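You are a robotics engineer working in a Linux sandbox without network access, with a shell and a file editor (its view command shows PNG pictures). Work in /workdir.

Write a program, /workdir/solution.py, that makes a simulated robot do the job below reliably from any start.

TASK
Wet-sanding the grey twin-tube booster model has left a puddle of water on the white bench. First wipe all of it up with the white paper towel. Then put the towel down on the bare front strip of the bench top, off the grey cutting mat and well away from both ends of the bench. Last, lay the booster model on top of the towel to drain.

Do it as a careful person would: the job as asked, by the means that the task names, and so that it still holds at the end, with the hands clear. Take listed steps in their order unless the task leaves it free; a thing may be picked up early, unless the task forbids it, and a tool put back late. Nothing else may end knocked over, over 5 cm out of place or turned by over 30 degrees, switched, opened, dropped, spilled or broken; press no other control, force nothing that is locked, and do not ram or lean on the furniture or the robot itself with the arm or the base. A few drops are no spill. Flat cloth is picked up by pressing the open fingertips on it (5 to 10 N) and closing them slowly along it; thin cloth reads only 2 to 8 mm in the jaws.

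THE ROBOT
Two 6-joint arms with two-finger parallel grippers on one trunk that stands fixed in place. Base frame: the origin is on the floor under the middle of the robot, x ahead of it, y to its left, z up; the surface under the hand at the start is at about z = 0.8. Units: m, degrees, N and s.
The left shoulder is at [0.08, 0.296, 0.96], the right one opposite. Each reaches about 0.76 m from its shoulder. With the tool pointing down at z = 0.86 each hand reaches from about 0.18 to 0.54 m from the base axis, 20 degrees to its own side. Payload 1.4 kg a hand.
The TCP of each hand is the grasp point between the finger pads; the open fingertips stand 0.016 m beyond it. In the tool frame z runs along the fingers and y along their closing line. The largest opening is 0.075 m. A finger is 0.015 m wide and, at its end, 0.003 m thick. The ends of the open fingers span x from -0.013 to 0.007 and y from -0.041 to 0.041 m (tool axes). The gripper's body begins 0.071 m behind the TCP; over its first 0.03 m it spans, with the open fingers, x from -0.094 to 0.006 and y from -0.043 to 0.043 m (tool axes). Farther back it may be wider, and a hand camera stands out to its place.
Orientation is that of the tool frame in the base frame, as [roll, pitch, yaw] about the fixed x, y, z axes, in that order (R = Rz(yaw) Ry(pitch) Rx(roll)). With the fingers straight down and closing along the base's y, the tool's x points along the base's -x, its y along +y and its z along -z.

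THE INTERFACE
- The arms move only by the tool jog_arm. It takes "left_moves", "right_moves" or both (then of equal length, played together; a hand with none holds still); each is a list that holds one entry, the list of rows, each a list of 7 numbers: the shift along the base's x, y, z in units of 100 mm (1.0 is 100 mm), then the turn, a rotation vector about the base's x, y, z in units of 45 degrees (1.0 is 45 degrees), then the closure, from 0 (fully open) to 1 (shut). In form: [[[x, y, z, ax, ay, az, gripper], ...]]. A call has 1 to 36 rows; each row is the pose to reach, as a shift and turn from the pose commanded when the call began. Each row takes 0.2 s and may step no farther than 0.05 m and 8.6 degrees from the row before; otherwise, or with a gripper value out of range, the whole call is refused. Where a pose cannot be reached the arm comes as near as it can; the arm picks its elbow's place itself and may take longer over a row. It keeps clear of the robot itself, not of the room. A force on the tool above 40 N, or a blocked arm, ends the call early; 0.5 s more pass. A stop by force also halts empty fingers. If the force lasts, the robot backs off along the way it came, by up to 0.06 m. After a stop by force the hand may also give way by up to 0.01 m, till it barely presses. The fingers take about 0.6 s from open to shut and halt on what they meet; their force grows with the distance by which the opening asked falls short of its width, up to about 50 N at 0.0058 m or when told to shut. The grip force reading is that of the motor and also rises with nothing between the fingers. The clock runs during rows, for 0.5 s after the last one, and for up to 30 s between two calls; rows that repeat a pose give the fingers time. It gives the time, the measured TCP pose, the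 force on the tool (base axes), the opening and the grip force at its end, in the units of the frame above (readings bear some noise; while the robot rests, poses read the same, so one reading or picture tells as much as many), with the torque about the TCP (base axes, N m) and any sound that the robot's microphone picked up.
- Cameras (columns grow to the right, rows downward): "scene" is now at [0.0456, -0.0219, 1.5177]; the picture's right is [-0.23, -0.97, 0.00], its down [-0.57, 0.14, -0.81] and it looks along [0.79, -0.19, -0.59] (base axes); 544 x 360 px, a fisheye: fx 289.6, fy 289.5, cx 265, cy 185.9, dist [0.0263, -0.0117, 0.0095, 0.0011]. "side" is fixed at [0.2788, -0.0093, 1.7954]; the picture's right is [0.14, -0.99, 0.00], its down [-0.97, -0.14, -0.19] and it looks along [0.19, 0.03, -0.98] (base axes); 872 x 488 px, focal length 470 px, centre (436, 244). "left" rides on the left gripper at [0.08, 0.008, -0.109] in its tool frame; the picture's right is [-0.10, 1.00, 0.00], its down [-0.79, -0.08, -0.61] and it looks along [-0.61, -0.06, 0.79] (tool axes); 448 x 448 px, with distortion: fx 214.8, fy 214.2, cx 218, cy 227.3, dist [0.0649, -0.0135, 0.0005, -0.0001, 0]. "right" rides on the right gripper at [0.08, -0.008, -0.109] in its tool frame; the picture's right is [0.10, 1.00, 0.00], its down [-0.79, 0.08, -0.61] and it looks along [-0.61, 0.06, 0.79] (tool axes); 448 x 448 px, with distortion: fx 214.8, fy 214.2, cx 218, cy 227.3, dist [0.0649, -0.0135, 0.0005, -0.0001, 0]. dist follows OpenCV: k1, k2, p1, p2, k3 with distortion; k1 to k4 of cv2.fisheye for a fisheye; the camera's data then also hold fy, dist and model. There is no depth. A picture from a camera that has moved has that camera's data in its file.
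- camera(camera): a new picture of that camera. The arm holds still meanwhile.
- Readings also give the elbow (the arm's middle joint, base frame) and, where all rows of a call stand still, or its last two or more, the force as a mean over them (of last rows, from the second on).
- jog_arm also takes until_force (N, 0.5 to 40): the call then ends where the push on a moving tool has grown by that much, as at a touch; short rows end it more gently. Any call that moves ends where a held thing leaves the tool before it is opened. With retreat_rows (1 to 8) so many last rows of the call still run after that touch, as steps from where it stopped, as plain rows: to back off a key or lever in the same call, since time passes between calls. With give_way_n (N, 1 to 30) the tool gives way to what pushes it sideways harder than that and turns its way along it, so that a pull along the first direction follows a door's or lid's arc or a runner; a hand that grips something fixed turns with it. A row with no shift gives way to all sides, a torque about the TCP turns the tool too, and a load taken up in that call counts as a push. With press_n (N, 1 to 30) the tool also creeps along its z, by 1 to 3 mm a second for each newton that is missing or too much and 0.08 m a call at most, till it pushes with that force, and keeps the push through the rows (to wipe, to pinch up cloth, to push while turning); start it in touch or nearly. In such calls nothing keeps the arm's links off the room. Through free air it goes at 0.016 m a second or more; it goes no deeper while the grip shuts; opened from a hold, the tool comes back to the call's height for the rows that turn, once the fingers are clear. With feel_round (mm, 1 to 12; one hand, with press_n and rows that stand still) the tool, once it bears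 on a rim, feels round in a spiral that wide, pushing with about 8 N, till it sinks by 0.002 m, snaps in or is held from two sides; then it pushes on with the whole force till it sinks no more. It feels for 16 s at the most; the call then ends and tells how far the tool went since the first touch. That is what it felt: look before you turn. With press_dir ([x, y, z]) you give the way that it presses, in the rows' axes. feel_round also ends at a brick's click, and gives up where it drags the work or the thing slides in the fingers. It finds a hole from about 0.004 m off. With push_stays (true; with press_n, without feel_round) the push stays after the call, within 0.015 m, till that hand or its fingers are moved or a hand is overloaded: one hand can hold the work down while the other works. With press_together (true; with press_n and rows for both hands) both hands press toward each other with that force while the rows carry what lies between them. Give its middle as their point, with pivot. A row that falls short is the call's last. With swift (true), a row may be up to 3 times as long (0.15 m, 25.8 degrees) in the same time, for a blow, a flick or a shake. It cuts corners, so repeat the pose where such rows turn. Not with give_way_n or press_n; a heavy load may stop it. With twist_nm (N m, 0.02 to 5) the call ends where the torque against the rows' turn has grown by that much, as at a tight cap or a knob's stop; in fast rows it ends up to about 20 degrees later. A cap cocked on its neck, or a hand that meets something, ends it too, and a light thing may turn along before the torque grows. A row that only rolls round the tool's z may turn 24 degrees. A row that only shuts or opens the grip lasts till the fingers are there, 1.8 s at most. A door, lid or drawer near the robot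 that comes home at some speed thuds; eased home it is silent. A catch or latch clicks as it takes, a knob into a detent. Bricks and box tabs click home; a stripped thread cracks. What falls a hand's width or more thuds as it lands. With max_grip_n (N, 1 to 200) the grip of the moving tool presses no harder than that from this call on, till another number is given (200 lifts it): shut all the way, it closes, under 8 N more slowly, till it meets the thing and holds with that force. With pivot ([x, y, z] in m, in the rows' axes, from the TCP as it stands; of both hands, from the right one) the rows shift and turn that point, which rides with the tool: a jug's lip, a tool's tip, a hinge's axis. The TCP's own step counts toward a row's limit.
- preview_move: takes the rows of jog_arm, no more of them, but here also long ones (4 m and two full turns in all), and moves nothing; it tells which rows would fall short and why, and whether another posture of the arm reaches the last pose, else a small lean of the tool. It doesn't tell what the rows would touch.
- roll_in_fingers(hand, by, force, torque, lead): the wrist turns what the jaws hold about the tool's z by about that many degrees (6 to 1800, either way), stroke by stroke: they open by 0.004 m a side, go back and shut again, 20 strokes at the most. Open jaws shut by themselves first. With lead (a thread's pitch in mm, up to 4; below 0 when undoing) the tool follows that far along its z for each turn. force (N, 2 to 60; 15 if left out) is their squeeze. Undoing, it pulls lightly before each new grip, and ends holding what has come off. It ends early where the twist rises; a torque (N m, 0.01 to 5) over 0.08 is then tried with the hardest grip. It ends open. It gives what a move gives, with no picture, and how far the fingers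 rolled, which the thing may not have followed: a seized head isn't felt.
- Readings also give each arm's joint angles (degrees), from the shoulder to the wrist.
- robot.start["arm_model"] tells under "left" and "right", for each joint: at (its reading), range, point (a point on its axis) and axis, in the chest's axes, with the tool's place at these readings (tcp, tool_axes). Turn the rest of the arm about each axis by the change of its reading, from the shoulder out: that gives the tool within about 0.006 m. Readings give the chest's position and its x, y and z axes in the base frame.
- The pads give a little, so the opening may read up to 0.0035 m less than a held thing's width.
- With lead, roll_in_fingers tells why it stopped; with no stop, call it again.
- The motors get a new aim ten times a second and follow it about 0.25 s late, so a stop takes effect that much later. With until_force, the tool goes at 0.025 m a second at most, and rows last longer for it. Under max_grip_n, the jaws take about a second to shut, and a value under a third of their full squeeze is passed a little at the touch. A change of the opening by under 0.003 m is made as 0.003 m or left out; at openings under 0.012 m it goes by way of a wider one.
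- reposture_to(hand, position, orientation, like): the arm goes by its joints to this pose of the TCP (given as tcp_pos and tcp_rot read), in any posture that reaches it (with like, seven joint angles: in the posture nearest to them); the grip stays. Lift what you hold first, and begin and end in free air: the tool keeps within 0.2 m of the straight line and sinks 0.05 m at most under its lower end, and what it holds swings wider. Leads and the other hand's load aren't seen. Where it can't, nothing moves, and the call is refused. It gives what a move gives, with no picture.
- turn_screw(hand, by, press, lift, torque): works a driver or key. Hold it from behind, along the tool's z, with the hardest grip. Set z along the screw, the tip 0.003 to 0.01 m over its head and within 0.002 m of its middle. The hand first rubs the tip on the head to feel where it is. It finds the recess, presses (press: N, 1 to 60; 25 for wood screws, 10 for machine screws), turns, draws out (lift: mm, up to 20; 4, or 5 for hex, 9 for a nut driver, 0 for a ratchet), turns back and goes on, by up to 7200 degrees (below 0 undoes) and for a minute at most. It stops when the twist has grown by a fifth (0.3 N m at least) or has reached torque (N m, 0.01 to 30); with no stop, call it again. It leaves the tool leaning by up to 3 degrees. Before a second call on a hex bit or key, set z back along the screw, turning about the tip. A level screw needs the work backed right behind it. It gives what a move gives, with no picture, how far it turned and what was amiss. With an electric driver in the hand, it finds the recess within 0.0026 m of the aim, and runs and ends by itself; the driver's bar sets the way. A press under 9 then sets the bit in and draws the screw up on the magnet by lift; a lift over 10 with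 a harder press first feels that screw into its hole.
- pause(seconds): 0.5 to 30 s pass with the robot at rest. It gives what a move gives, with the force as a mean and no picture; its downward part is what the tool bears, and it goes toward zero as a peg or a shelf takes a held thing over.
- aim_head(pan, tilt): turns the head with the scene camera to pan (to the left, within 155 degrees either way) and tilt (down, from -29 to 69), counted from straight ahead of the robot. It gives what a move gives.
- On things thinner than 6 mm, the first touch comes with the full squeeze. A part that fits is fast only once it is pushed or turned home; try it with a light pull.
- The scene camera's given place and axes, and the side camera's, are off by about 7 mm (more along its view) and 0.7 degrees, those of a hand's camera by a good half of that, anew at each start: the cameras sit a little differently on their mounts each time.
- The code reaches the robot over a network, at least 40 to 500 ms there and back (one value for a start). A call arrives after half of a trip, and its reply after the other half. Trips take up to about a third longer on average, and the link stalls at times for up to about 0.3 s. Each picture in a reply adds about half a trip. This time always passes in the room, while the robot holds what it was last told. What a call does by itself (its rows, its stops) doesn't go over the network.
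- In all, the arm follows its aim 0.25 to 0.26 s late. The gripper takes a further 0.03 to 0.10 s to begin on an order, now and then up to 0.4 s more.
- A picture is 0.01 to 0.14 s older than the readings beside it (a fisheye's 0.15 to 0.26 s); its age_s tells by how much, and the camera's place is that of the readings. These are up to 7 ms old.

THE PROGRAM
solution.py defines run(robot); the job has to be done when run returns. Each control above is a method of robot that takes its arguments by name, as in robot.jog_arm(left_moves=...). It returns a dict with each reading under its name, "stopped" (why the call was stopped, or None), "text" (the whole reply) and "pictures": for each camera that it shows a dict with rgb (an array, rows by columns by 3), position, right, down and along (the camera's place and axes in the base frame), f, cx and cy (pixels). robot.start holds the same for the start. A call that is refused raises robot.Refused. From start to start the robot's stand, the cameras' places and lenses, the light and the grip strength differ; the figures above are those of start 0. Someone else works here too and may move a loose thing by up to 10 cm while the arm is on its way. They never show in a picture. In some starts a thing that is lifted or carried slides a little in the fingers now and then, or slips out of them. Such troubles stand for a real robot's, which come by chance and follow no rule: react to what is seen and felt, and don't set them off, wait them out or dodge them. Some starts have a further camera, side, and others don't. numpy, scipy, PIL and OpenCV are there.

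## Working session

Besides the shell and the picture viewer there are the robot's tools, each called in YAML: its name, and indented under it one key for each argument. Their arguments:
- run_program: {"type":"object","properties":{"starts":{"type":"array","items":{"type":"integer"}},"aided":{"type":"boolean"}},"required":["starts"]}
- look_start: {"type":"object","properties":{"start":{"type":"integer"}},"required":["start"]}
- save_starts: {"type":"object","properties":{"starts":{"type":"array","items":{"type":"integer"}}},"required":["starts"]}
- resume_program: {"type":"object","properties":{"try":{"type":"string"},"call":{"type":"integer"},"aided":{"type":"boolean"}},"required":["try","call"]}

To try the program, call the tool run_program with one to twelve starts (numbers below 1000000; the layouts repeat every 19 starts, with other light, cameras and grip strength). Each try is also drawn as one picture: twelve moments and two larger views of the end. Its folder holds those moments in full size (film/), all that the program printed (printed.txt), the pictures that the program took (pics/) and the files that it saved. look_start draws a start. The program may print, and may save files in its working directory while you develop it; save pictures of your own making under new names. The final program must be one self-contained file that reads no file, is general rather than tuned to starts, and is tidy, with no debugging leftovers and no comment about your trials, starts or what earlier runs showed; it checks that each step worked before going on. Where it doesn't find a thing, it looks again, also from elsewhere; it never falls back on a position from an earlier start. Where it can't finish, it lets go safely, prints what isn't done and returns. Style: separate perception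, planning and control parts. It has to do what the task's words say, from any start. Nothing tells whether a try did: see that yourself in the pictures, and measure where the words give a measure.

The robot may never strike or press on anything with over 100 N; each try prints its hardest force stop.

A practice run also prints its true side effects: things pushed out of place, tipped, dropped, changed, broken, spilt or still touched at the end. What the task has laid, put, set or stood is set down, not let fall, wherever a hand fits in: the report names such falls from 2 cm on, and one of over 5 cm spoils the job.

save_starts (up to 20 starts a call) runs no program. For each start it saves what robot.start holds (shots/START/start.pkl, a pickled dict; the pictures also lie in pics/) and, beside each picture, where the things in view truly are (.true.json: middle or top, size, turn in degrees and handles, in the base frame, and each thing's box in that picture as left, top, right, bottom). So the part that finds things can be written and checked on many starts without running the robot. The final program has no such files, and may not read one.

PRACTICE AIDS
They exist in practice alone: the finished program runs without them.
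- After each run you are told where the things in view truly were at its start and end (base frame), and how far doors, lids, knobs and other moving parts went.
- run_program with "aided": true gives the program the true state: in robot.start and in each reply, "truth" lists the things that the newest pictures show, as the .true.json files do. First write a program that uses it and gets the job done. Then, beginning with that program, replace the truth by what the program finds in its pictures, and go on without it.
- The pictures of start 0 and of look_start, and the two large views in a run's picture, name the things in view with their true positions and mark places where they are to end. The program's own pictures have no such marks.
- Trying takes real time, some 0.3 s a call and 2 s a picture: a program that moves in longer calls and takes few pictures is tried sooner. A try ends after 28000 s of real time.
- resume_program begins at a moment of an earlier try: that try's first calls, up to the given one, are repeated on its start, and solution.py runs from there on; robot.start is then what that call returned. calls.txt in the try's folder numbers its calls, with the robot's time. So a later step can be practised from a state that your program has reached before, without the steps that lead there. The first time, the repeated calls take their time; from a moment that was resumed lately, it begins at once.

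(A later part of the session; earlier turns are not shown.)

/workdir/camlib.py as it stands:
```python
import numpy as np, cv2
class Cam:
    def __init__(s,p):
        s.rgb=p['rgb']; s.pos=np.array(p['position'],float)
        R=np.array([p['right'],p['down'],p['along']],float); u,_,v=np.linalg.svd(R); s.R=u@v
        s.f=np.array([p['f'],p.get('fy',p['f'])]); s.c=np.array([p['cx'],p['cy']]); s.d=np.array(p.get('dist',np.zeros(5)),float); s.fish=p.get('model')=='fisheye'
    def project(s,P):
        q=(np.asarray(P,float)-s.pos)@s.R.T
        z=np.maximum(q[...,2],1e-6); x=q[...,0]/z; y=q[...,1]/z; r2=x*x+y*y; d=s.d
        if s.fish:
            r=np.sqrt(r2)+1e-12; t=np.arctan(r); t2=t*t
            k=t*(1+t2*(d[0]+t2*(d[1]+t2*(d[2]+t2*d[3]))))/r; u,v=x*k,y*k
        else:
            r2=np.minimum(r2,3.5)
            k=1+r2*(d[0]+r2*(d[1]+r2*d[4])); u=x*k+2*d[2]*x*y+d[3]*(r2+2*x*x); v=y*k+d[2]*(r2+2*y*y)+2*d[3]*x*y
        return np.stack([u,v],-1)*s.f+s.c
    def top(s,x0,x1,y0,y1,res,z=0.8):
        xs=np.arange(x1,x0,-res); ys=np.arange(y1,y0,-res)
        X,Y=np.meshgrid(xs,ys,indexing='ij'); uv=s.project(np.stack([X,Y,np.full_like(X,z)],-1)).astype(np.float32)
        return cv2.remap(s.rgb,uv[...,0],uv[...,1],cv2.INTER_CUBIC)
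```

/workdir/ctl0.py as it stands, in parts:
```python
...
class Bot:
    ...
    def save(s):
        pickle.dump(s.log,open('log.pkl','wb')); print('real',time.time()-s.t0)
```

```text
  look boo left left {'centre': [0.321, 0.071, 0.801], 'top_z': 0.813, 'own_corners': [[0.378, -0.071, 0.8], [0.349, 0.188, 0.8], [0.255, 0.187, 0.812], [0.261, -0.043, 0.804]], 'lies_open': 0.63} {'centre': [0.321, 0.075, 0.817], 'size': [0.222, 0.075, 0.033], 'yaw': -89.0, 'tilt': 0, 'foot_top_z': [0.8, 0.833]}
park l t 129.2 p [0.2538, 0.4479, 1.0055] F [-3.8, -2.2, -3.9] op 0.042 0.1  
  look end boo scene {'centre': [0.321, 0.071, 0.801], 'top_z': 0.813, 'own_corners': [[0.378, -0.071, 0.8], [0.349, 0.188, 0.8], [0.255, 0.187, 0.812], [0.261, -0.043, 0.804]], 'lies_open': 0.63} {'centre': [0.321, 0.075, 0.817], 'size': [0.222, 0.075, 0.033], 'yaw': -89.0, 'tilt': 0, 'foot_top_z': [0.8, 0.833]}
real 527.3199844360352

start 25: the program ran to its end; ended at 138 s after 60 calls; force stops 0; side effects: none; picture: runs/014_start25/film.png
truly, at the start (base frame, m): paper towel middle [0.61, -0.06, 0.802], its own corners [[0.475, -0.146, 0.803], [0.754, -0.129, 0.803], [0.745, 0.026, 0.802], [0.466, 0.009, 0.803]], 100% lying open; bench front top [0.345, 0.05, 0.8], turned -90.0 degrees; twin booster model middle [0.603, 0.146, 0.818], turned -126.0 degrees; display base middle [0.58, -0.225, 0.81], turned -90.0 degrees; curled sandpaper middle [0.66, 0.123, 0.804], its own corners [[0.66, 0.152, 0.802], [0.634, 0.112, 0.802], [0.661, 0.094, 0.802], [0.687, 0.135, 0.802]], 100% lying open; cutting mat middle [0.672, 0.101, 0.801], turned -90.0 degrees; unpainted model wing middle [0.55, 0.475, 0.802], turned -95.0 degrees
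truly, at the end (base frame, m): paper towel middle [0.327, 0.125, 0.801], its own corners [[0.396, -0.006, 0.8], [0.387, 0.253, 0.801], [0.247, 0.23, 0.8], [0.263, 0.01, 0.801]], 64% lying open; bench front top [0.345, 0.05, 0.8], turned -90.0 degrees; twin booster model middle [0.33, 0.123, 0.817], turned -90.0 degrees; stirring stick middle [0.515, 0.57, 0.801], turned -87.0 degrees; unpainted model wing middle [0.55, 0.475, 0.802], turned -95.0 degrees; booth fan switch middle [0.604, -0.436, 0.831], turned to -13.0 degrees (shut -13.0, open 13.0); booth light switch middle [0.604, -0.464, 0.831], turned to -13.0 degrees (shut -13.0, open 13.0); fine brush middle [0.61, -0.377, 0.804], turned 7.0 degrees; round brush middle [0.601, -0.344, 0.804], turned 4.0 degrees; wide brush middle [0.593, -0.317, 0.804], turned 1.0 degrees; coarse sanding stick middle [0.575, 0.62, 0.804], turned -93.0 degrees; black clamp handle middle [0.625, 0.405, 0.807], turned to -0.0 degrees (shut 0.0, open 40.0); spring clamp middle [0.637, 0.417, 0.807], turned -52.0 degrees; display base middle [0.58, -0.225, 0.81], turned -90.0 degrees
truly, parts that move: vice jaw slides from 0 (shut) to 80 (open) mm: 0 at the start, 0 to 0 on the way, 0 at the end; vice screw bar turns from 0 (shut) to 200 (open) degrees: 0 at the start, 0 to 0 on the way, 0 at the end; booth fan switch turns from -13 (shut) to 13 (open) degrees: -13 at the start, -13 to -13 on the way, -13 at the end; booth light switch turns from -13 (shut) to 13 (open) degrees: -13 at the start, -13 to -13 on the way, -13 at the end; black clamp handle turns from 0 (shut) to 40 (open) degrees: -0 at the start, -0 to -0 on the way, -0 at the end
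es_open': 0.64} {'centre': [0.604, 0.145, 0.818], 'size': [0.222, 0.075, 0.033], 'yaw': -126.0, 'tilt': 0, 'foot_top_z': [0.802, 0.835]}
lift l t 120.7 p [0.578, 0.1624, 0.8647] F [2.3, 0.4, -2.2] op 0.03 12.0  
  look boo lifted left {'centre': [0.327, 0.125, 0.801], 'top_z': 0.811, 'own_corners': [[0.396, -0.006, 0.8], [0.386, 0.252, 0.801], [0.247, 0.23, 0.8], [0.263, 0.01, 0.801]], 'lies_open': 0.64} {'centre': [0.598, 0.147, 0.857], 'size': [0.222, 0.075, 0.033], 'yaw': -126.0, 'tilt': 2, 'foot_top_z': [0.837, 0.876]}
  look boo lifted scene {'centre': [0.327, 0.125, 0.801], 'top_z': 0.811, 'own_corners': [[0.396, -0.006, 0.8], [0.386, 0.252, 0.801], [0.247, 0.23, 0.8], [0.263, 0.01, 0.801]], 'lies_open': 0.64} {'centre': [0.598, 0.147, 0.857], 'size': [0.222, 0.075, 0.033], 'yaw': -126.0, 'tilt': 2, 'foot_top_z': [0.837, 0.876]}
carry l t 125.3 p [0.3053, 0.1241, 0.8706] F [4.5, -3.7, -0.6] op 0.03 12.3  
  look boo over left {'centre': [0.327, 0.125, 0.801], 'top_z': 0.811, 'own_corners': [[0.396, -0.006, 0.8], [0.386, 0.252, 0.801], [0.247, 0.23, 0.8], [0.263, 0.01, 0.801]], 'lies_open': 0.64} {'centre': [0.331, 0.124, 0.863], 'size': [0.222, 0.075, 0.033], 'yaw': -90.0, 'tilt': 1, 'foot_top_z': [0.846, 0.88]}
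lower l t 129.0 p [0.3036, 0.1237, 0.8231] F [0.7, -0.3, 2.4] op 0.03 12.1  
  look boo low left {'centre': [0.327, 0.125, 0.801], 'top_z': 0.811, 'own_corners': [[0.396, -0.006, 0.8], [0.387, 0.253, 0.801], [0.247, 0.23, 0.8], [0.263, 0.01, 0.801]], 'lies_open': 0.64} {'centre': [0.33, 0.123, 0.817], 'size': [0.222, 0.075, 0.033], 'yaw': -90.0, 'tilt': 0, 'foot_top_z': [0.8, 0.833]}
open l t 131.3 p [0.3035, 0.1238, 0.8228] F [0.3, 0.5, 0.2] op 0.0421 0.1  
away l t 133.4 p [0.2807, 0.1267, 0.8722] F [1.1, 0.3, -3.8] op 0.0421 0.1  
  look boo left left {'centre': [0.327, 0.125, 0.801], 'top_z': 0.811, 'own_corners': [[0.396, -0.006, 0.8], [0.387, 0.253, 0.801], [0.247, 0.23, 0.8], [0.263, 0.01, 0.801]], 'lies_open': 0.64} {'centre': [0.33, 0.123, 0.817], 'size': [0.222, 0.075, 0.033], 'yaw': -90.0, 'tilt': 0, 'foot_top_z': [0.8, 0.833]}
park l t 137.6 p [0.2549, 0.448, 1.005] F [-2.9, -2.4, -2.9] op 0.0421 0.0  
  look end boo scene {'centre': [0.327, 0.125, 0.801], 'top_z': 0.811, 'own_corners': [[0.396, -0.006, 0.8], [0.387, 0.253, 0.801], [0.247, 0.23, 0.8], [0.263, 0.01, 0.801]], 'lies_open': 0.64} {'centre': [0.33, 0.123, 0.817], 'size': [0.222, 0.075, 0.033], 'yaw': -90.0, 'tilt': 0, 'foot_top_z': [0.8, 0.833]}
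real 540.5143733024597

start 26: the program ran to its end; ended at 18 s after 12 calls; force stops 0; side effects: paper towel was laid on the spill, not wiped over it; picture: runs/014_start26/film.png
truly, at the start (base frame, m): paper towel middle [0.61, -0.16, 0.802], its own corners [[0.475, -0.246, 0.803], [0.754, -0.229, 0.803], [0.745, -0.074, 0.802], [0.466, -0.091, 0.803]], 100% lying open; bench front top [0.345, -0.05, 0.8], turned -90.0 degrees; twin booster model middle [0.603, 0.046, 0.818], turned -126.0 degrees; display base middle [0.58, -0.325, 0.81], turned -90.0 degrees; unpainted model wing middle [0.55, 0.375, 0.802], turned -95.0 degrees; black clamp handle middle [0.625, 0.305, 0.807], turned to -0.0 degrees (shut 0.0, open 40.0); spring clamp middle [0.637, 0.317, 0.807], turned -52.0 degrees; stirring stick middle [0.515, 0.47, 0.801], turned -87.0 degrees; curled sandpaper middle [0.66, 0.023, 0.804], its own corners [[0.66, 0.052, 0.802], [0.634, 0.012, 0.802], [0.661, -0.006, 0.802], [0.687, 0.035, 0.802]], 100% lying open; cutting mat middle [0.672, 0.001, 0.801], turned -90.0 degrees; flat sandpaper middle [0.656, 0.301, 0.8], its own corners [[0.629, 0.316, 0.8], [0.651, 0.271, 0.8], [0.682, 0.286, 0.8], [0.66, 0.331, 0.8]], 100% lying open
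truly, at the end (base frame, m): paper towel middle [0.604, -0.153, 0.803], its own corners [[0.464, -0.228, 0.804], [0.743, -0.231, 0.803], [0.744, -0.076, 0.802], [0.467, -0.089, 0.803]], 100% lying open; bench front top [0.345, -0.05, 0.8], turned -90.0 degrees; twin booster model middle [0.603, 0.046, 0.818], turned -126.0 degrees; cutting mat middle [0.672, 0.001, 0.801], turned -90.0 degrees; curled sandpaper middle [0.66, 0.023, 0.804], its own corners [[0.66, 0.052, 0.802], [0.634, 0.012, 0.802], [0.661, -0.006, 0.802], [0.687, 0.035, 0.802]], 100% lying open; display base middle [0.58, -0.325, 0.81], turned -90.0 degrees; water cup middle [0.767, -0.01, 0.821], turned -90.0 degrees; wide brush middle [0.593, -0.417, 0.804], turned 1.0 degrees; stirring stick middle [0.515, 0.47, 0.801], turned -87.0 degrees; round brush middle [0.601, -0.444, 0.804], turned 4.0 degrees; unpainted model wing middle [0.55, 0.375, 0.802], turned -95.0 degrees; paint shaker plug middle [0.35, 0.803, 0.88], turned 0.0 degrees; paint shaker cord middle [0.466, 0.704, 0.807]; coarse sanding stick middle [0.575, 0.52, 0.804], turned -93.0 degrees; fine brush middle [0.61, -0.477, 0.804], turned 7.0 degrees; shaker switch middle [0.598, 0.566, 0.832], turned to -13.0 degrees (shut -13.0, open 13.0)
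truly, parts that move: black clamp handle turns from 0 (shut) to 40 (open) degrees: -0 at the start, -0 to -0 on the way, -0 at the end; booth fan switch turns from -13 (shut) to 13 (open) degrees: -13 at the start, -13 to -13 on the way, -13 at the end; shaker switch turns from -13 (shut) to 13 (open) degrees: -13 at the start, -13 to -13 on the way, -13 at the end; booth light switch turns from -13 (shut) to 13 (open) degrees: -13 at the start, -13 to -13 on the way, -13 at the end; vice jaw slides from 0 (shut) to 80 (open) mm: 0 at the start, 0 to 0 on the way, 0 at the end; vice screw bar turns from 0 (shut) to 200 (open) degrees: 0 at the start, 0 to 0 on the way, 0 at the end
park0 l t 2.3 p [0.2464, 0.4509, 0.9995] F [-3.6, -4.7, -3.9] op 0.0 42.2  
park0 r t 2.3 p [0.2478, -0.4508, 1.0003] F [0.2, 0.0, -0.3] op 0.0 42.6  
  look survey scene {'centre': [0.61, -0.16, 0.802], 'top_z': 0.804, 'own_corners': [[0.475, -0.246, 0.803], [0.754, -0.229, 0.803], [0.745, -0.074, 0.802], [0.466, -0.091, 0.803]], 'lies_open': 1.0} 
hover r t 7.2 p [0.4753, -0.1087, 0.9125] F [-9.4, -4.7, -1.9] op 0.036 0.0  
  look hover110 right {'centre': [0.61, -0.16, 0.802], 'top_z': 0.804, 'own_corners': [[0.475, -0.246, 0.803], [0.754, -0.229, 0.803], [0.745, -0.074, 0.802], [0.466, -0.091, 0.803]], 'lies_open': 1.0} 
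hover r t 9.4 p [0.4788, -0.105, 0.8423] F [-1.1, -1.1, 2.7] op 0.036 0.1  
  look hover35 right {'centre': [0.61, -0.16, 0.802], 'top_z': 0.804, 'own_corners': [[0.475, -0.246, 0.803], [0.754, -0.229, 0.803], [0.745, -0.074, 0.802], [0.466, -0.091, 0.803]], 'lies_open': 1.0} 
press r t 12.6 p [0.482, -0.1033, 0.8189] F [1.0, -0.3, 4.1] op 0.036 0.0  
  look pressed right {'centre': [0.61, -0.16, 0.802], 'top_z': 0.809, 'own_corners': [[0.475, -0.244, 0.803], [0.754, -0.229, 0.803], [0.745, -0.075, 0.802], [0.47, -0.09, 0.801]], 'lies_open': 1.0} 
close r t 15.4 p [0.487, -0.1025, 0.8182] F [-1.6, -1.0, 7.6] op 0.0 43.9  
  look pinched right {'centre': [0.608, -0.153, 0.803], 'top_z': 0.81, 'own_corners': [[0.466, -0.223, 0.806], [0.745, -0.235, 0.803], [0.75, -0.08, 0.802], [0.474, -0.09, 0.805]], 'lies_open': 1.0} 
lift r t 17.4 p [0.4748, -0.1093, 0.8376] F [-1.0, -0.2, -2.6] op 0.0 43.6  
MISSED A
real 46.081297636032104

start 27: the program ran to its end; ended at 45 s after 24 calls; force stops 0; side effects: paper towel is still touched; paper towel was laid on the spill, not wiped over it; picture: runs/014_start27/film.png
truly, at the start (base frame, m): paper towel middle [0.61, -0.11, 0.802], its own corners [[0.475, -0.196, 0.803], [0.754, -0.179, 0.803], [0.745, -0.024, 0.802], [0.466, -0.041, 0.803]], 100% lying open; bench front top [0.345, 0.0, 0.8], turned -90.0 degrees; twin booster model middle [0.603, 0.096, 0.818], turned -126.0 degrees; display base middle [0.58, -0.275, 0.81], turned -90.0 degrees; curled sandpaper middle [0.66, 0.073, 0.804], its own corners [[0.66, 0.102, 0.802], [0.634, 0.062, 0.802], [0.661, 0.044, 0.802], [0.687, 0.085, 0.802]], 100% lying open; unpainted model wing middle [0.55, 0.425, 0.802], turned -95.0 degrees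; black clamp handle middle [0.625, 0.355, 0.807], turned to -0.0 degrees (shut 0.0, open 40.0); cutting mat middle [0.672, 0.051, 0.801], turned -90.0 degrees; spring clamp middle [0.637, 0.367, 0.807], turned -52.0 degrees
truly, at the end (base frame, m): paper towel middle [0.382, -0.194, 0.804], its own corners [[0.337, -0.346, 0.804], [0.53, -0.144, 0.805], [0.424, -0.054, 0.8], [0.256, -0.242, 0.823]], 87% lying open; bench front top [0.345, 0.0, 0.8], turned -90.0 degrees; twin booster model middle [0.603, 0.096, 0.818], turned -126.0 degrees; display base middle [0.58, -0.275, 0.81], turned -90.0 degrees; curled sandpaper middle [0.66, 0.073, 0.804], its own corners [[0.66, 0.102, 0.802], [0.634, 0.062, 0.802], [0.661, 0.044, 0.802], [0.687, 0.085, 0.802]], 100% lying open; cutting mat middle [0.672, 0.051, 0.801], turned -90.0 degrees; wide brush middle [0.593, -0.367, 0.804], turned 1.0 degrees; water cup middle [0.767, 0.04, 0.821], turned -90.0 degrees; round brush middle [0.601, -0.394, 0.804], turned 4.0 degrees; fine brush middle [0.61, -0.427, 0.804], turned 7.0 degrees
truly, parts that move: black clamp handle turns from 0 (shut) to 40 (open) degrees: -0 at the start, -0 to -0 on the way, -0 at the end; vice jaw slides from 0 (shut) to 80 (open) mm: 0 at the start, 0 to 0 on the way, 0 at the end; vice screw bar turns from 0 (shut) to 200 (open) degrees: 0 at the start, 0 to 0 on the way, 0 at the end; booth fan switch turns from -13 (shut) to 13 (open) degrees: -13 at the start, -13 to -13 on the way, -13 at the end; booth light switch turns from -13 (shut) to 13 (open) degrees: -13 at the start, -13 to -13 on the way, -13 at the end; shaker switch turns from -13 (shut) to 13 (open) degrees: -13 at the start, -13 to -13 on the way, -13 at the end
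op_z': 0.804, 'own_corners': [[0.475, -0.196, 0.803], [0.754, -0.179, 0.803], [0.745, -0.024, 0.802], [0.466, -0.041, 0.803]], 'lies_open': 1.0} 
press r t 13.7 p [0.4827, -0.0526, 0.8219] F [-1.2, -0.7, 4.1] op 0.0359 0.0  
  look pressed right {'centre': [0.61, -0.11, 0.802], 'top_z': 0.808, 'own_corners': [[0.475, -0.193, 0.803], [0.754, -0.18, 0.803], [0.746, -0.025, 0.802], [0.47, -0.039, 0.802]], 'lies_open': 1.0} 
close r t 17.1 p [0.4872, -0.0508, 0.8205] F [-1.9, -1.5, 7.7] op 0.0016 55.1  
  look pinched right {'centre': [0.608, -0.107, 0.803], 'top_z': 0.816, 'own_corners': [[0.468, -0.183, 0.803], [0.748, -0.183, 0.803], [0.747, -0.028, 0.802], [0.483, -0.05, 0.809]], 'lies_open': 0.99} 
lift r t 19.5 p [0.4737, -0.0588, 0.8336] F [0.9, -0.4, -1.8] op 0.0016 54.7  
pull r t 24.3 p [0.2662, -0.2363, 0.8347] F [5.4, 1.8, -1.6] op 0.0016 55.0  
  look pulled scene {'centre': [0.384, -0.201, 0.803], 'top_z': 0.826, 'own_corners': [[0.333, -0.352, 0.804], [0.538, -0.163, 0.803], [0.433, -0.049, 0.8], [0.255, -0.242, 0.823]], 'lies_open': 0.98} 
  look pulled right {'centre': [0.384, -0.201, 0.803], 'top_z': 0.826, 'own_corners': [[0.333, -0.352, 0.804], [0.538, -0.163, 0.803], [0.433, -0.049, 0.8], [0.255, -0.242, 0.823]], 'lies_open': 0.98} 
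hover l t 29.1 p [0.4252, -0.0643, 0.9163] F [-8.3, 9.7, -2.9] op 0.0402 0.1  
  look hover110 left {'centre': [0.384, -0.201, 0.803], 'top_z': 0.826, 'own_corners': [[0.333, -0.352, 0.804], [0.538, -0.163, 0.803], [0.433, -0.049, 0.8], [0.255, -0.242, 0.823]], 'lies_open': 0.98} 
hover l t 31.5 p [0.4258, -0.0669, 0.8437] F [0.0, -0.1, 1.5] op 0.0402 0.1  
  look hover35 left {'centre': [0.384, -0.201, 0.803], 'top_z': 0.826, 'own_corners': [[0.333, -0.352, 0.804], [0.538, -0.163, 0.803], [0.433, -0.049, 0.8], [0.255, -0.242, 0.823]], 'lies_open': 0.98} 
press l t 34.9 p [0.4292, -0.0706, 0.8202] F [-3.0, 3.3, 3.3] op 0.0402 0.0  
  look pressed left {'centre': [0.384, -0.204, 0.803], 'top_z': 0.826, 'own_corners': [[0.33, -0.354, 0.804], [0.539, -0.169, 0.803], [0.436, -0.053, 0.8], [0.255, -0.242, 0.823]], 'lies_open': 0.98} 
close l t 42.6 p [0.4359, -0.0825, 0.8188] F [-2.3, 1.6, 7.8] op 0.0 29.2  
  look pinched left {'centre': [0.389, -0.199, 0.803], 'top_z': 0.825, 'own_corners': [[0.333, -0.347, 0.803], [0.542, -0.161, 0.803], [0.448, -0.063, 0.801], [0.257, -0.241, 0.823]], 'lies_open': 0.85} 
lift l t 44.8 p [0.4185, -0.0642, 0.8212] F [0.4, -0.5, -3.6] op 0.0 29.2  
MISSED B
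real 222.57847547531128

start 28: the program ran to its end; ended at 126 s after 60 calls; force stops 0; side effects: none; picture: runs/014_start28/film.png
truly, at the start (base frame, m): paper towel middle [0.61, -0.06, 0.802], its own corners [[0.475, -0.146, 0.803], [0.754, -0.129, 0.803], [0.745, 0.026, 0.802], [0.466, 0.009, 0.803]], 100% lying open; bench front top [0.345, 0.05, 0.8], turned -90.0 degrees; twin booster model middle [0.603, 0.146, 0.818], turned -126.0 degrees; unpainted model wing middle [0.55, 0.475, 0.802], turned -95.0 degrees; curled sandpaper middle [0.66, 0.123, 0.804], its own corners [[0.66, 0.152, 0.802], [0.634, 0.112, 0.802], [0.661, 0.094, 0.802], [0.687, 0.135, 0.802]], 100% lying open; black clamp handle middle [0.625, 0.405, 0.807], turned to -0.0 degrees (shut 0.0, open 40.0); cutting mat middle [0.672, 0.101, 0.801], turned -90.0 degrees; display base middle [0.58, -0.225, 0.81], turned -90.0 degrees; spring clamp middle [0.637, 0.417, 0.807], turned -52.0 degrees; flat sandpaper middle [0.656, 0.401, 0.8], its own corners [[0.629, 0.416, 0.8], [0.651, 0.371, 0.8], [0.682, 0.386, 0.8], [0.66, 0.431, 0.8]], 100% lying open; stirring stick middle [0.515, 0.57, 0.801], turned -87.0 degrees
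truly, at the end (base frame, m): paper towel middle [0.322, 0.127, 0.801], its own corners [[0.382, -0.007, 0.81], [0.339, 0.254, 0.807], [0.253, 0.238, 0.8], [0.266, 0.016, 0.8]], 62% lying open; bench front top [0.345, 0.05, 0.8], turned -90.0 degrees; twin booster model middle [0.323, 0.125, 0.817], turned -88.0 degrees; vice jaw middle [0.282, -0.74, 0.85], slid to 0.0 (shut 0.0, open 0.08); stirring stick middle [0.515, 0.57, 0.801], turned -87.0 degrees; unpainted model wing middle [0.55, 0.475, 0.802], turned -95.0 degrees; booth light switch middle [0.604, -0.464, 0.831], turned to -13.0 degrees (shut -13.0, open 13.0); booth fan switch middle [0.604, -0.436, 0.831], turned to -13.0 degrees (shut -13.0, open 13.0); fine brush middle [0.61, -0.377, 0.804], turned 7.0 degrees; coarse sanding stick middle [0.575, 0.62, 0.804], turned -93.0 degrees; round brush middle [0.601, -0.344, 0.804], turned 4.0 degrees; wide brush middle [0.593, -0.317, 0.804], turned 1.0 degrees; black clamp handle middle [0.625, 0.405, 0.807], turned to -0.0 degrees (shut 0.0, open 40.0); spring clamp middle [0.637, 0.417, 0.807], turned -52.0 degrees; shaker switch middle [0.598, 0.666, 0.832], turned to -13.0 degrees (shut -13.0, open 13.0)
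truly, parts that move: black clamp handle turns from 0 (shut) to 40 (open) degrees: -0 at the start, -0 to -0 on the way, -0 at the end; vice jaw slides from 0 (shut) to 80 (open) mm: 0 at the start, 0 to 0 on the way, 0 at the end; vice screw bar turns from 0 (shut) to 200 (open) degrees: 0 at the start, 0 to 0 on the way, 0 at the end; booth fan switch turns from -13 (shut) to 13 (open) degrees: -13 at the start, -13 to -13 on the way, -13 at the end; booth light switch turns from -13 (shut) to 13 (open) degrees: -13 at the start, -13 to -13 on the way, -13 at the end; shaker switch turns from -13 (shut) to 13 (open) degrees: -13 at the start, -13 to -13 on the way, -13 at the end
tre': [0.607, 0.144, 0.819], 'size': [0.222, 0.075, 0.033], 'yaw': -125.0, 'tilt': 0, 'foot_top_z': [0.802, 0.835]}
lift l t 109.7 p [0.5831, 0.1579, 0.8705] F [0.7, 0.7, -3.3] op 0.0298 14.3  
  look boo lifted left {'centre': [0.321, 0.127, 0.802], 'top_z': 0.827, 'own_corners': [[0.382, -0.007, 0.81], [0.327, 0.25, 0.82], [0.253, 0.238, 0.8], [0.262, 0.015, 0.804]], 'lies_open': 0.61} {'centre': [0.602, 0.144, 0.859], 'size': [0.222, 0.075, 0.033], 'yaw': -125.0, 'tilt': 3, 'foot_top_z': [0.84, 0.879]}
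  look boo lifted scene {'centre': [0.321, 0.127, 0.802], 'top_z': 0.827, 'own_corners': [[0.382, -0.007, 0.81], [0.327, 0.25, 0.82], [0.253, 0.238, 0.8], [0.262, 0.015, 0.804]], 'lies_open': 0.61} {'centre': [0.602, 0.144, 0.859], 'size': [0.222, 0.075, 0.033], 'yaw': -125.0, 'tilt': 3, 'foot_top_z': [0.84, 0.879]}
carry l t 114.4 p [0.2892, 0.1274, 0.8636] F [2.7, -3.4, -2.2] op 0.0298 13.7  
  look boo over left {'centre': [0.321, 0.127, 0.802], 'top_z': 0.827, 'own_corners': [[0.382, -0.007, 0.81], [0.327, 0.25, 0.82], [0.253, 0.238, 0.8], [0.262, 0.015, 0.804]], 'lies_open': 0.61} {'centre': [0.316, 0.127, 0.856], 'size': [0.222, 0.075, 0.033], 'yaw': -90.0, 'tilt': 2, 'foot_top_z': [0.837, 0.876]}
lower l t 117.8 p [0.2949, 0.1263, 0.8229] F [-0.1, 0.5, 4.3] op 0.0298 13.9  
  look boo low left {'centre': [0.322, 0.127, 0.801], 'top_z': 0.813, 'own_corners': [[0.382, -0.007, 0.81], [0.338, 0.254, 0.807], [0.253, 0.238, 0.8], [0.267, 0.016, 0.803]], 'lies_open': 0.61} {'centre': [0.323, 0.126, 0.818], 'size': [0.222, 0.075, 0.033], 'yaw': -88.0, 'tilt': 3, 'foot_top_z': [0.799, 0.837]}
open l t 119.9 p [0.2971, 0.1268, 0.821] F [-1.1, 0.0, 3.3] op 0.0416 0.0  
away l t 121.8 p [0.2694, 0.1328, 0.8669] F [1.6, 1.6, -2.2] op 0.0418 0.0  
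  look boo left left {'centre': [0.322, 0.127, 0.801], 'top_z': 0.813, 'own_corners': [[0.382, -0.007, 0.81], [0.339, 0.254, 0.807], [0.253, 0.238, 0.8], [0.266, 0.016, 0.8]], 'lies_open': 0.62} {'centre': [0.323, 0.125, 0.817], 'size': [0.222, 0.075, 0.033], 'yaw': -88.0, 'tilt': 0, 'foot_top_z': [0.8, 0.833]}
park l t 125.9 p [0.2462, 0.4484, 0.9993] F [-4.1, -3.3, -3.3] op 0.0418 0.1  
  look end boo scene {'centre': [0.322, 0.127, 0.801], 'top_z': 0.813, 'own_corners': [[0.382, -0.007, 0.81], [0.339, 0.254, 0.807], [0.253, 0.238, 0.8], [0.266, 0.016, 0.8]], 'lies_open': 0.62} {'centre': [0.323, 0.125, 0.817], 'size': [0.222, 0.075, 0.033], 'yaw': -88.0, 'tilt': 0, 'foot_top_z': [0.8, 0.833]}
real 527.2144250869751

start 29: the program ran to its end; ended at 130 s after 60 calls; force stops 0; side effects: none; picture: runs/014_start29/film.png
truly, at the start (base frame, m): paper towel middle [0.61, -0.16, 0.802], its own corners [[0.475, -0.246, 0.803], [0.754, -0.229, 0.803], [0.745, -0.074, 0.802], [0.466, -0.091, 0.803]], 100% lying open; bench front top [0.345, -0.05, 0.8], turned -90.0 degrees; twin booster model middle [0.603, 0.046, 0.818], turned -126.0 degrees; display base middle [0.58, -0.325, 0.81], turned -90.0 degrees; unpainted model wing middle [0.55, 0.375, 0.802], turned -95.0 degrees; black clamp handle middle [0.625, 0.305, 0.807], turned to -0.0 degrees (shut 0.0, open 40.0); curled sandpaper middle [0.66, 0.023, 0.804], its own corners [[0.66, 0.052, 0.802], [0.634, 0.012, 0.802], [0.661, -0.006, 0.802], [0.687, 0.035, 0.802]], 100% lying open; cutting mat middle [0.672, 0.001, 0.801], turned -90.0 degrees; spring clamp middle [0.637, 0.317, 0.807], turned -52.0 degrees; flat sandpaper middle [0.656, 0.301, 0.8], its own corners [[0.629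, 0.316, 0.8], [0.651, 0.271, 0.8], [0.682, 0.286, 0.8], [0.66, 0.331, 0.8]], 100% lying open; stirring stick middle [0.515, 0.47, 0.801], turned -87.0 degrees
truly, at the end (base frame, m): paper towel middle [0.313, 0.02, 0.801], its own corners [[0.358, -0.116, 0.802], [0.366, 0.147, 0.818], [0.249, 0.136, 0.8], [0.258, -0.1, 0.804]], 62% lying open; bench front top [0.345, -0.05, 0.8], turned -90.0 degrees; twin booster model middle [0.312, 0.015, 0.817], turned -91.0 degrees; stirring stick middle [0.515, 0.47, 0.801], turned -87.0 degrees; unpainted model wing middle [0.55, 0.375, 0.802], turned -95.0 degrees; paint shaker plug middle [0.35, 0.803, 0.88], turned 0.0 degrees; paint shaker cord middle [0.466, 0.704, 0.807]; coarse sanding stick middle [0.575, 0.52, 0.804], turned -93.0 degrees; wide brush middle [0.593, -0.417, 0.804], turned 1.0 degrees; round brush middle [0.601, -0.444, 0.804], turned 4.0 degrees; display base middle [0.58, -0.325, 0.81], turned -90.0 degrees; booth fan switch middle [0.604, -0.536, 0.831], turned to -13.0 degrees (shut -13.0, open 13.0); fine brush middle [0.61, -0.477, 0.804], turned 7.0 degrees; booth light switch middle [0.604, -0.564, 0.831], turned to -13.0 degrees (shut -13.0, open 13.0); black clamp handle middle [0.625, 0.305, 0.807], turned to -0.0 degrees (shut 0.0, open 40.0)
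truly, parts that move: black clamp handle turns from 0 (shut) to 40 (open) degrees: -0 at the start, -0 to -0 on the way, -0 at the end; vice jaw slides from 0 (shut) to 80 (open) mm: 0 at the start, 0 to 0 on the way, 0 at the end; vice screw bar turns from 0 (shut) to 200 (open) degrees: 0 at the start, 0 to 0 on the way, 0 at the end; booth fan switch turns from -13 (shut) to 13 (open) degrees: -13 at the start, -13 to -13 on the way, -13 at the end; booth light switch turns from -13 (shut) to 13 (open) degrees: -13 at the start, -13 to -13 on the way, -13 at the end
 0.044, 0.819], 'size': [0.222, 0.075, 0.033], 'yaw': -126.0, 'tilt': 0, 'foot_top_z': [0.802, 0.835]}
lift l t 113.0 p [0.5808, 0.0596, 0.8659] F [-7.5, 4.0, -3.8] op 0.0298 15.4  
  look boo lifted left {'centre': [0.312, 0.02, 0.802], 'top_z': 0.819, 'own_corners': [[0.357, -0.116, 0.802], [0.365, 0.147, 0.819], [0.247, 0.136, 0.8], [0.254, -0.099, 0.805]], 'lies_open': 0.62} {'centre': [0.603, 0.045, 0.858], 'size': [0.222, 0.075, 0.033], 'yaw': -126.0, 'tilt': 2, 'foot_top_z': [0.839, 0.876]}
  look boo lifted scene {'centre': [0.312, 0.02, 0.802], 'top_z': 0.819, 'own_corners': [[0.357, -0.116, 0.802], [0.365, 0.147, 0.819], [0.247, 0.136, 0.8], [0.254, -0.099, 0.805]], 'lies_open': 0.62} {'centre': [0.603, 0.044, 0.858], 'size': [0.222, 0.075, 0.033], 'yaw': -126.0, 'tilt': 2, 'foot_top_z': [0.839, 0.876]}
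carry l t 117.7 p [0.2871, 0.0205, 0.8602] F [-0.8, 2.6, -2.4] op 0.0296 14.3  
  look boo over left {'centre': [0.312, 0.02, 0.802], 'top_z': 0.819, 'own_corners': [[0.357, -0.116, 0.802], [0.365, 0.147, 0.819], [0.247, 0.136, 0.8], [0.254, -0.099, 0.805]], 'lies_open': 0.62} {'centre': [0.31, 0.018, 0.848], 'size': [0.222, 0.075, 0.033], 'yaw': -91.0, 'tilt': 4, 'foot_top_z': [0.828, 0.867]}
lower l t 121.1 p [0.2898, 0.019, 0.8273] F [-1.9, -0.1, 7.7] op 0.0296 14.0  
  look boo low left {'centre': [0.313, 0.02, 0.801], 'top_z': 0.819, 'own_corners': [[0.358, -0.116, 0.802], [0.367, 0.147, 0.819], [0.249, 0.136, 0.8], [0.258, -0.1, 0.805]], 'lies_open': 0.62} {'centre': [0.314, 0.015, 0.817], 'size': [0.222, 0.075, 0.033], 'yaw': -91.0, 'tilt': 2, 'foot_top_z': [0.8, 0.835]}
open l t 123.3 p [0.2912, 0.018, 0.8246] F [-0.5, -1.0, 4.4] op 0.0416 0.0  
away l t 125.3 p [0.2664, 0.0247, 0.8658] F [-0.4, -0.2, -2.1] op 0.0416 0.1  
  look boo left left {'centre': [0.313, 0.02, 0.801], 'top_z': 0.818, 'own_corners': [[0.358, -0.116, 0.802], [0.366, 0.147, 0.818], [0.249, 0.136, 0.8], [0.258, -0.1, 0.804]], 'lies_open': 0.62} {'centre': [0.312, 0.015, 0.817], 'size': [0.222, 0.075, 0.033], 'yaw': -91.0, 'tilt': 0, 'foot_top_z': [0.8, 0.833]}
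park l t 129.3 p [0.2514, 0.4485, 0.9996] F [-3.6, -4.1, -4.2] op 0.0416 0.1  
  look end boo scene {'centre': [0.313, 0.02, 0.801], 'top_z': 0.818, 'own_corners': [[0.358, -0.116, 0.802], [0.366, 0.147, 0.818], [0.249, 0.136, 0.8], [0.258, -0.1, 0.804]], 'lies_open': 0.62} {'centre': [0.312, 0.015, 0.817], 'size': [0.222, 0.075, 0.033], 'yaw': -91.0, 'tilt': 0, 'foot_top_z': [0.8, 0.833]}
real 569.9954941272736
```

```bash
cd /workdir; cat > lg.py <<'EOF'
import pickle,numpy as np
from PIL import Image, ImageDraw
def load(run): return pickle.load(open(f'runs/{run}/log.pkl','rb'))
def pics(run,tag=None,cam=None):
    out=[]
    for t,n,r in load(run):
        if n=='camera' and (tag is None or t==tag or (tag.endswith('*') and t.startswith(tag[:-1]))):
            for c,p in r['pictures'].items():
                if cam is None or c==cam: out.append((t,c,p,r))
    return out
def sheet(ims,cols,labels=None,out='view/a.png',w=None):
    ims=[Image.fromarray(np.ascontiguousarray(i)).convert('RGB') for i in ims]
    if w: ims=[i.resize((w,i.height*w//i.width),Image.BICUBIC) for i in ims]
    W=max(i.width for i in ims); H=max(i.height for i in ims)
    S=Image.new('RGB',(W*cols,H*((len(ims)+cols-1)//cols)))
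    for k,i in enumerate(ims):
        if labels: ImageDraw.Draw(i).text((3,3),str(labels[k]),fill=(255,0,0))
        S.paste(i,(W*(k%cols),H*(k//cols)))
    S.save(out)
def truth(r,n):
    for t in r.get('truth',[]):
        if t['name']==n: return t
EOF
python3 - <<'EOF'
from lg import *
ims=[];lab=[]
for s in range(20,30):
    for t,c,p,r in pics(f'014_start{s}'):
        if t in('pressed','pinched'): ims.append(p['rgb'][120:270,140:310]); lab.append(f'{s} {c} {t}')
sheet(ims,8,lab,w=240)
for s in (22,27):
  for t,n,r in load(f'014_start{s}'):
    if t=='close' and n=='jog_arm': print(r['text'][:700]); print('---')
EOF
```

```text
clock: 23.8
left_tcp_pos: [0.2467, 0.4476, 1.0001]
left_tcp_rot: [179.7, -0.2, -179.8]
left_ft_force: [-2.7, -1.3, -1.5]
left_mean force: [-1.72, -1.83, -1.41]
left_torque: [0.05, 0.03, 0.04]
left_opening: 0.0
left_grip_force: 41.6
left_joint angles: [-32.4, 0.5, 0.0, 99.5, 79.9, 90.3, -32.2]
left_elbow: [0.0791, 0.3122, 1.2239]
right_tcp_pos: [0.4937, 0.0003, 0.8144]
right_tcp_rot: [178.1, 24.8, -172.4]
right_ft_force: [0.7, 0.4, 9.1]
right_mean force: [-0.1, -0.06, 8.4]
right_torque: [-0.06, -0.03, -0.04]
right_opening: 0.0
right_grip_force: 25.3
right_joint angles: [35.7, 51.9, 0.0, 68.3, 36.8, 99.7, 25.7]
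right_elbow: [0.2449, -0.167, 1.123]
right joints allow a turn about the tool's z o
---
clock: 17.1
left_tcp_pos: [0.2495, 0.4516, 1.0012]
left_tcp_rot: [179.6, 0.0, -179.9]
left_ft_force: [-1.7, -1.9, -1.5]
left_mean force: [-2.07, -1.99, -1.77]
left_torque: [0.1, -0.03, 0.04]
left_opening: 0.0
left_grip_force: 42.9
left_joint angles: [-32.8, 1.3, 0.0, 98.5, 80.0, 90.3, -32.7]
left_elbow: [0.0821, 0.3139, 1.224]
right_tcp_pos: [0.4872, -0.0508, 0.8205]
right_tcp_rot: [178.7, 22.7, -172.0]
right_ft_force: [-1.9, -1.5, 7.7]
right_mean force: [-2.13, -1.39, 6.72]
right_torque: [-0.05, 0.09, 0.02]
right_opening: 0.0016
right_grip_force: 55.1
right_joint angles: [30.9, 45.2, 0.0, 78.7, 34.6, 97.4, 21.2]
right_elbow: [0.2381, -0.1939, 1.1461]
right joints allow a turn about the tool
---
clock: 42.6
left_tcp_pos: [0.4359, -0.0825, 0.8188]
left_tcp_rot: [-179.3, 29.4, 132.8]
left_ft_force: [-2.3, 1.6, 7.8]
left_mean force: [-0.29, -0.29, 7.42]
left_torque: [0.08, 0.02, 0.02]
left_opening: 0.0
left_grip_force: 29.2
left_joint angles: [45.1, 48.9, 0.0, 74.3, 27.4, 88.3, -1.8]
left_elbow: [0.214, 0.1451, 1.1341]
right_tcp_pos: [0.2682, -0.2353, 0.8347]
right_tcp_rot: [-179.6, 10.6, -130.1]
right_ft_force: [2.9, 1.8, -0.3]
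right_mean force: [2.48, 1.39, -1.01]
right_torque: [-0.06, 0.02, -0.06]
right_opening: 0.0016
right_grip_force: 55.2
right_joint angles: [19.3, -2.3, 0.0, 141.0, 31.9, 85.0, -30.2]
right_elbow: [0.069, -0.2968, 1.224]
left joints allow a turn about the tool's 
---
```

View /workdir/view/a.png

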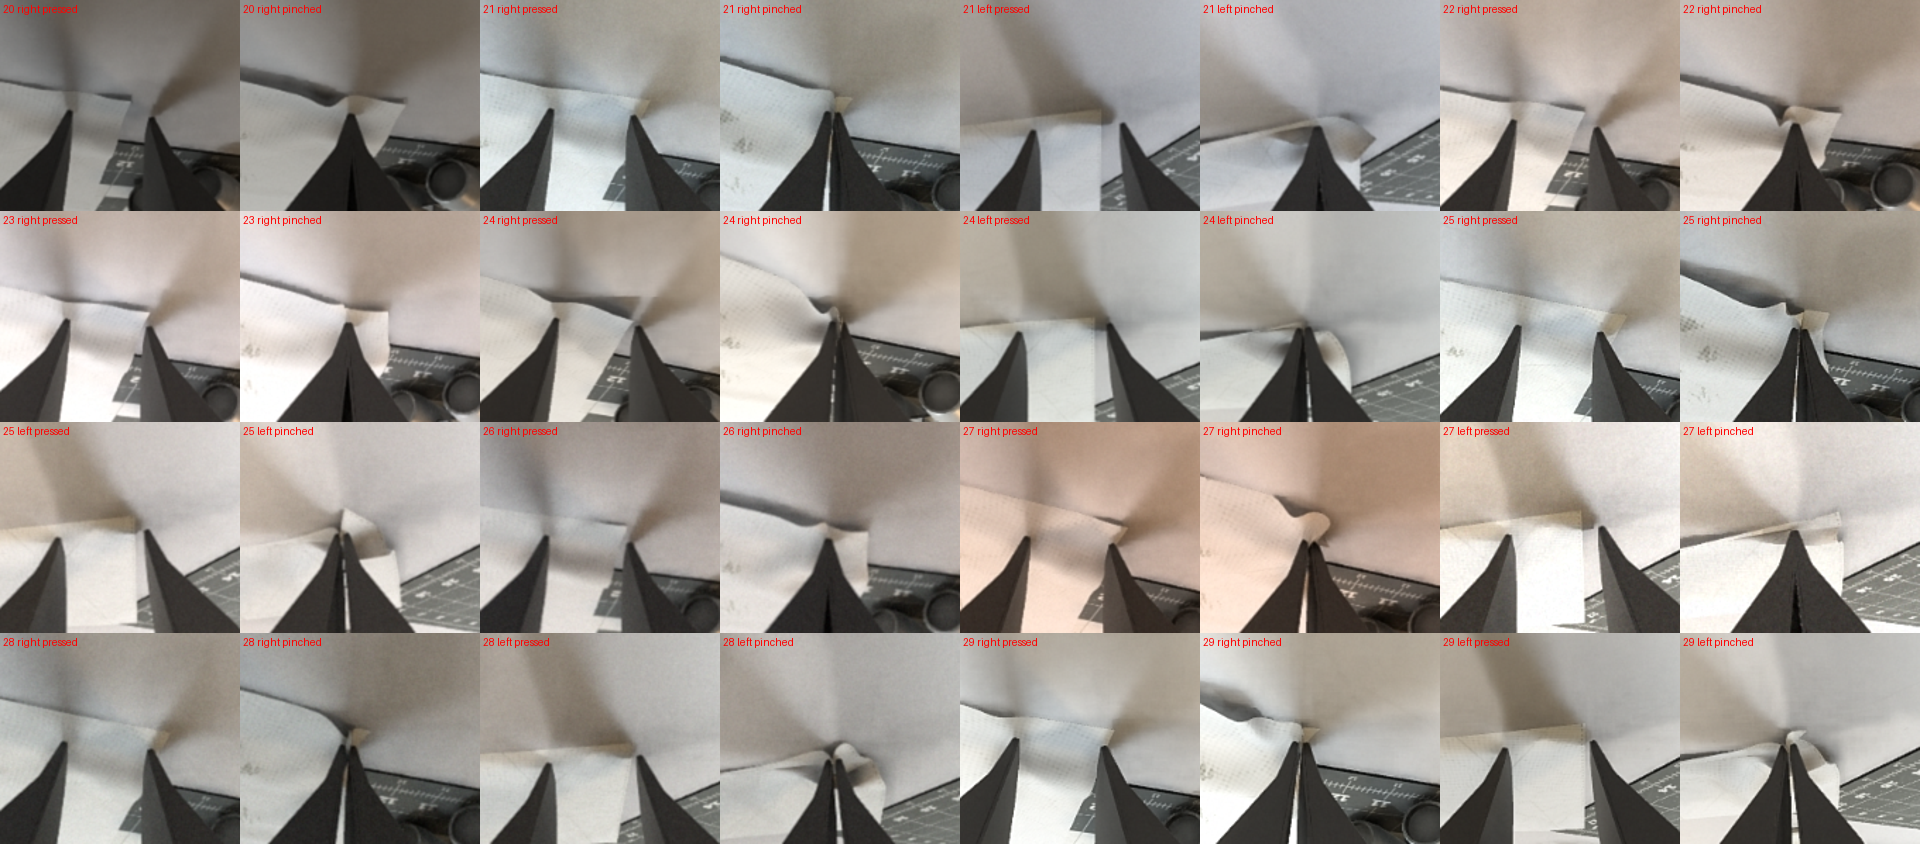

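```bash
cd /workdir; python3 - <<'EOF'
from lg import *
from camlib import Cam
ims=[];lab=[]
for run in ['013_start3']+[f'014_start{s}' for s in (24,25,28,29)]:
    for t,c,p,r in pics(run):
        if (c=='scene' and t in('survey','pulled','between','laid boo','end boo')):
            y0=truth(load(run)[0][2],'bench front')['top'][1]
            ims.append(Cam(p).top(0.16,0.86,y0-0.33,y0+0.42,0.002)); lab.append(f'{run} {c} {t}')
sheet(ims,5,lab)
EOF
```

```text
(no output)
```

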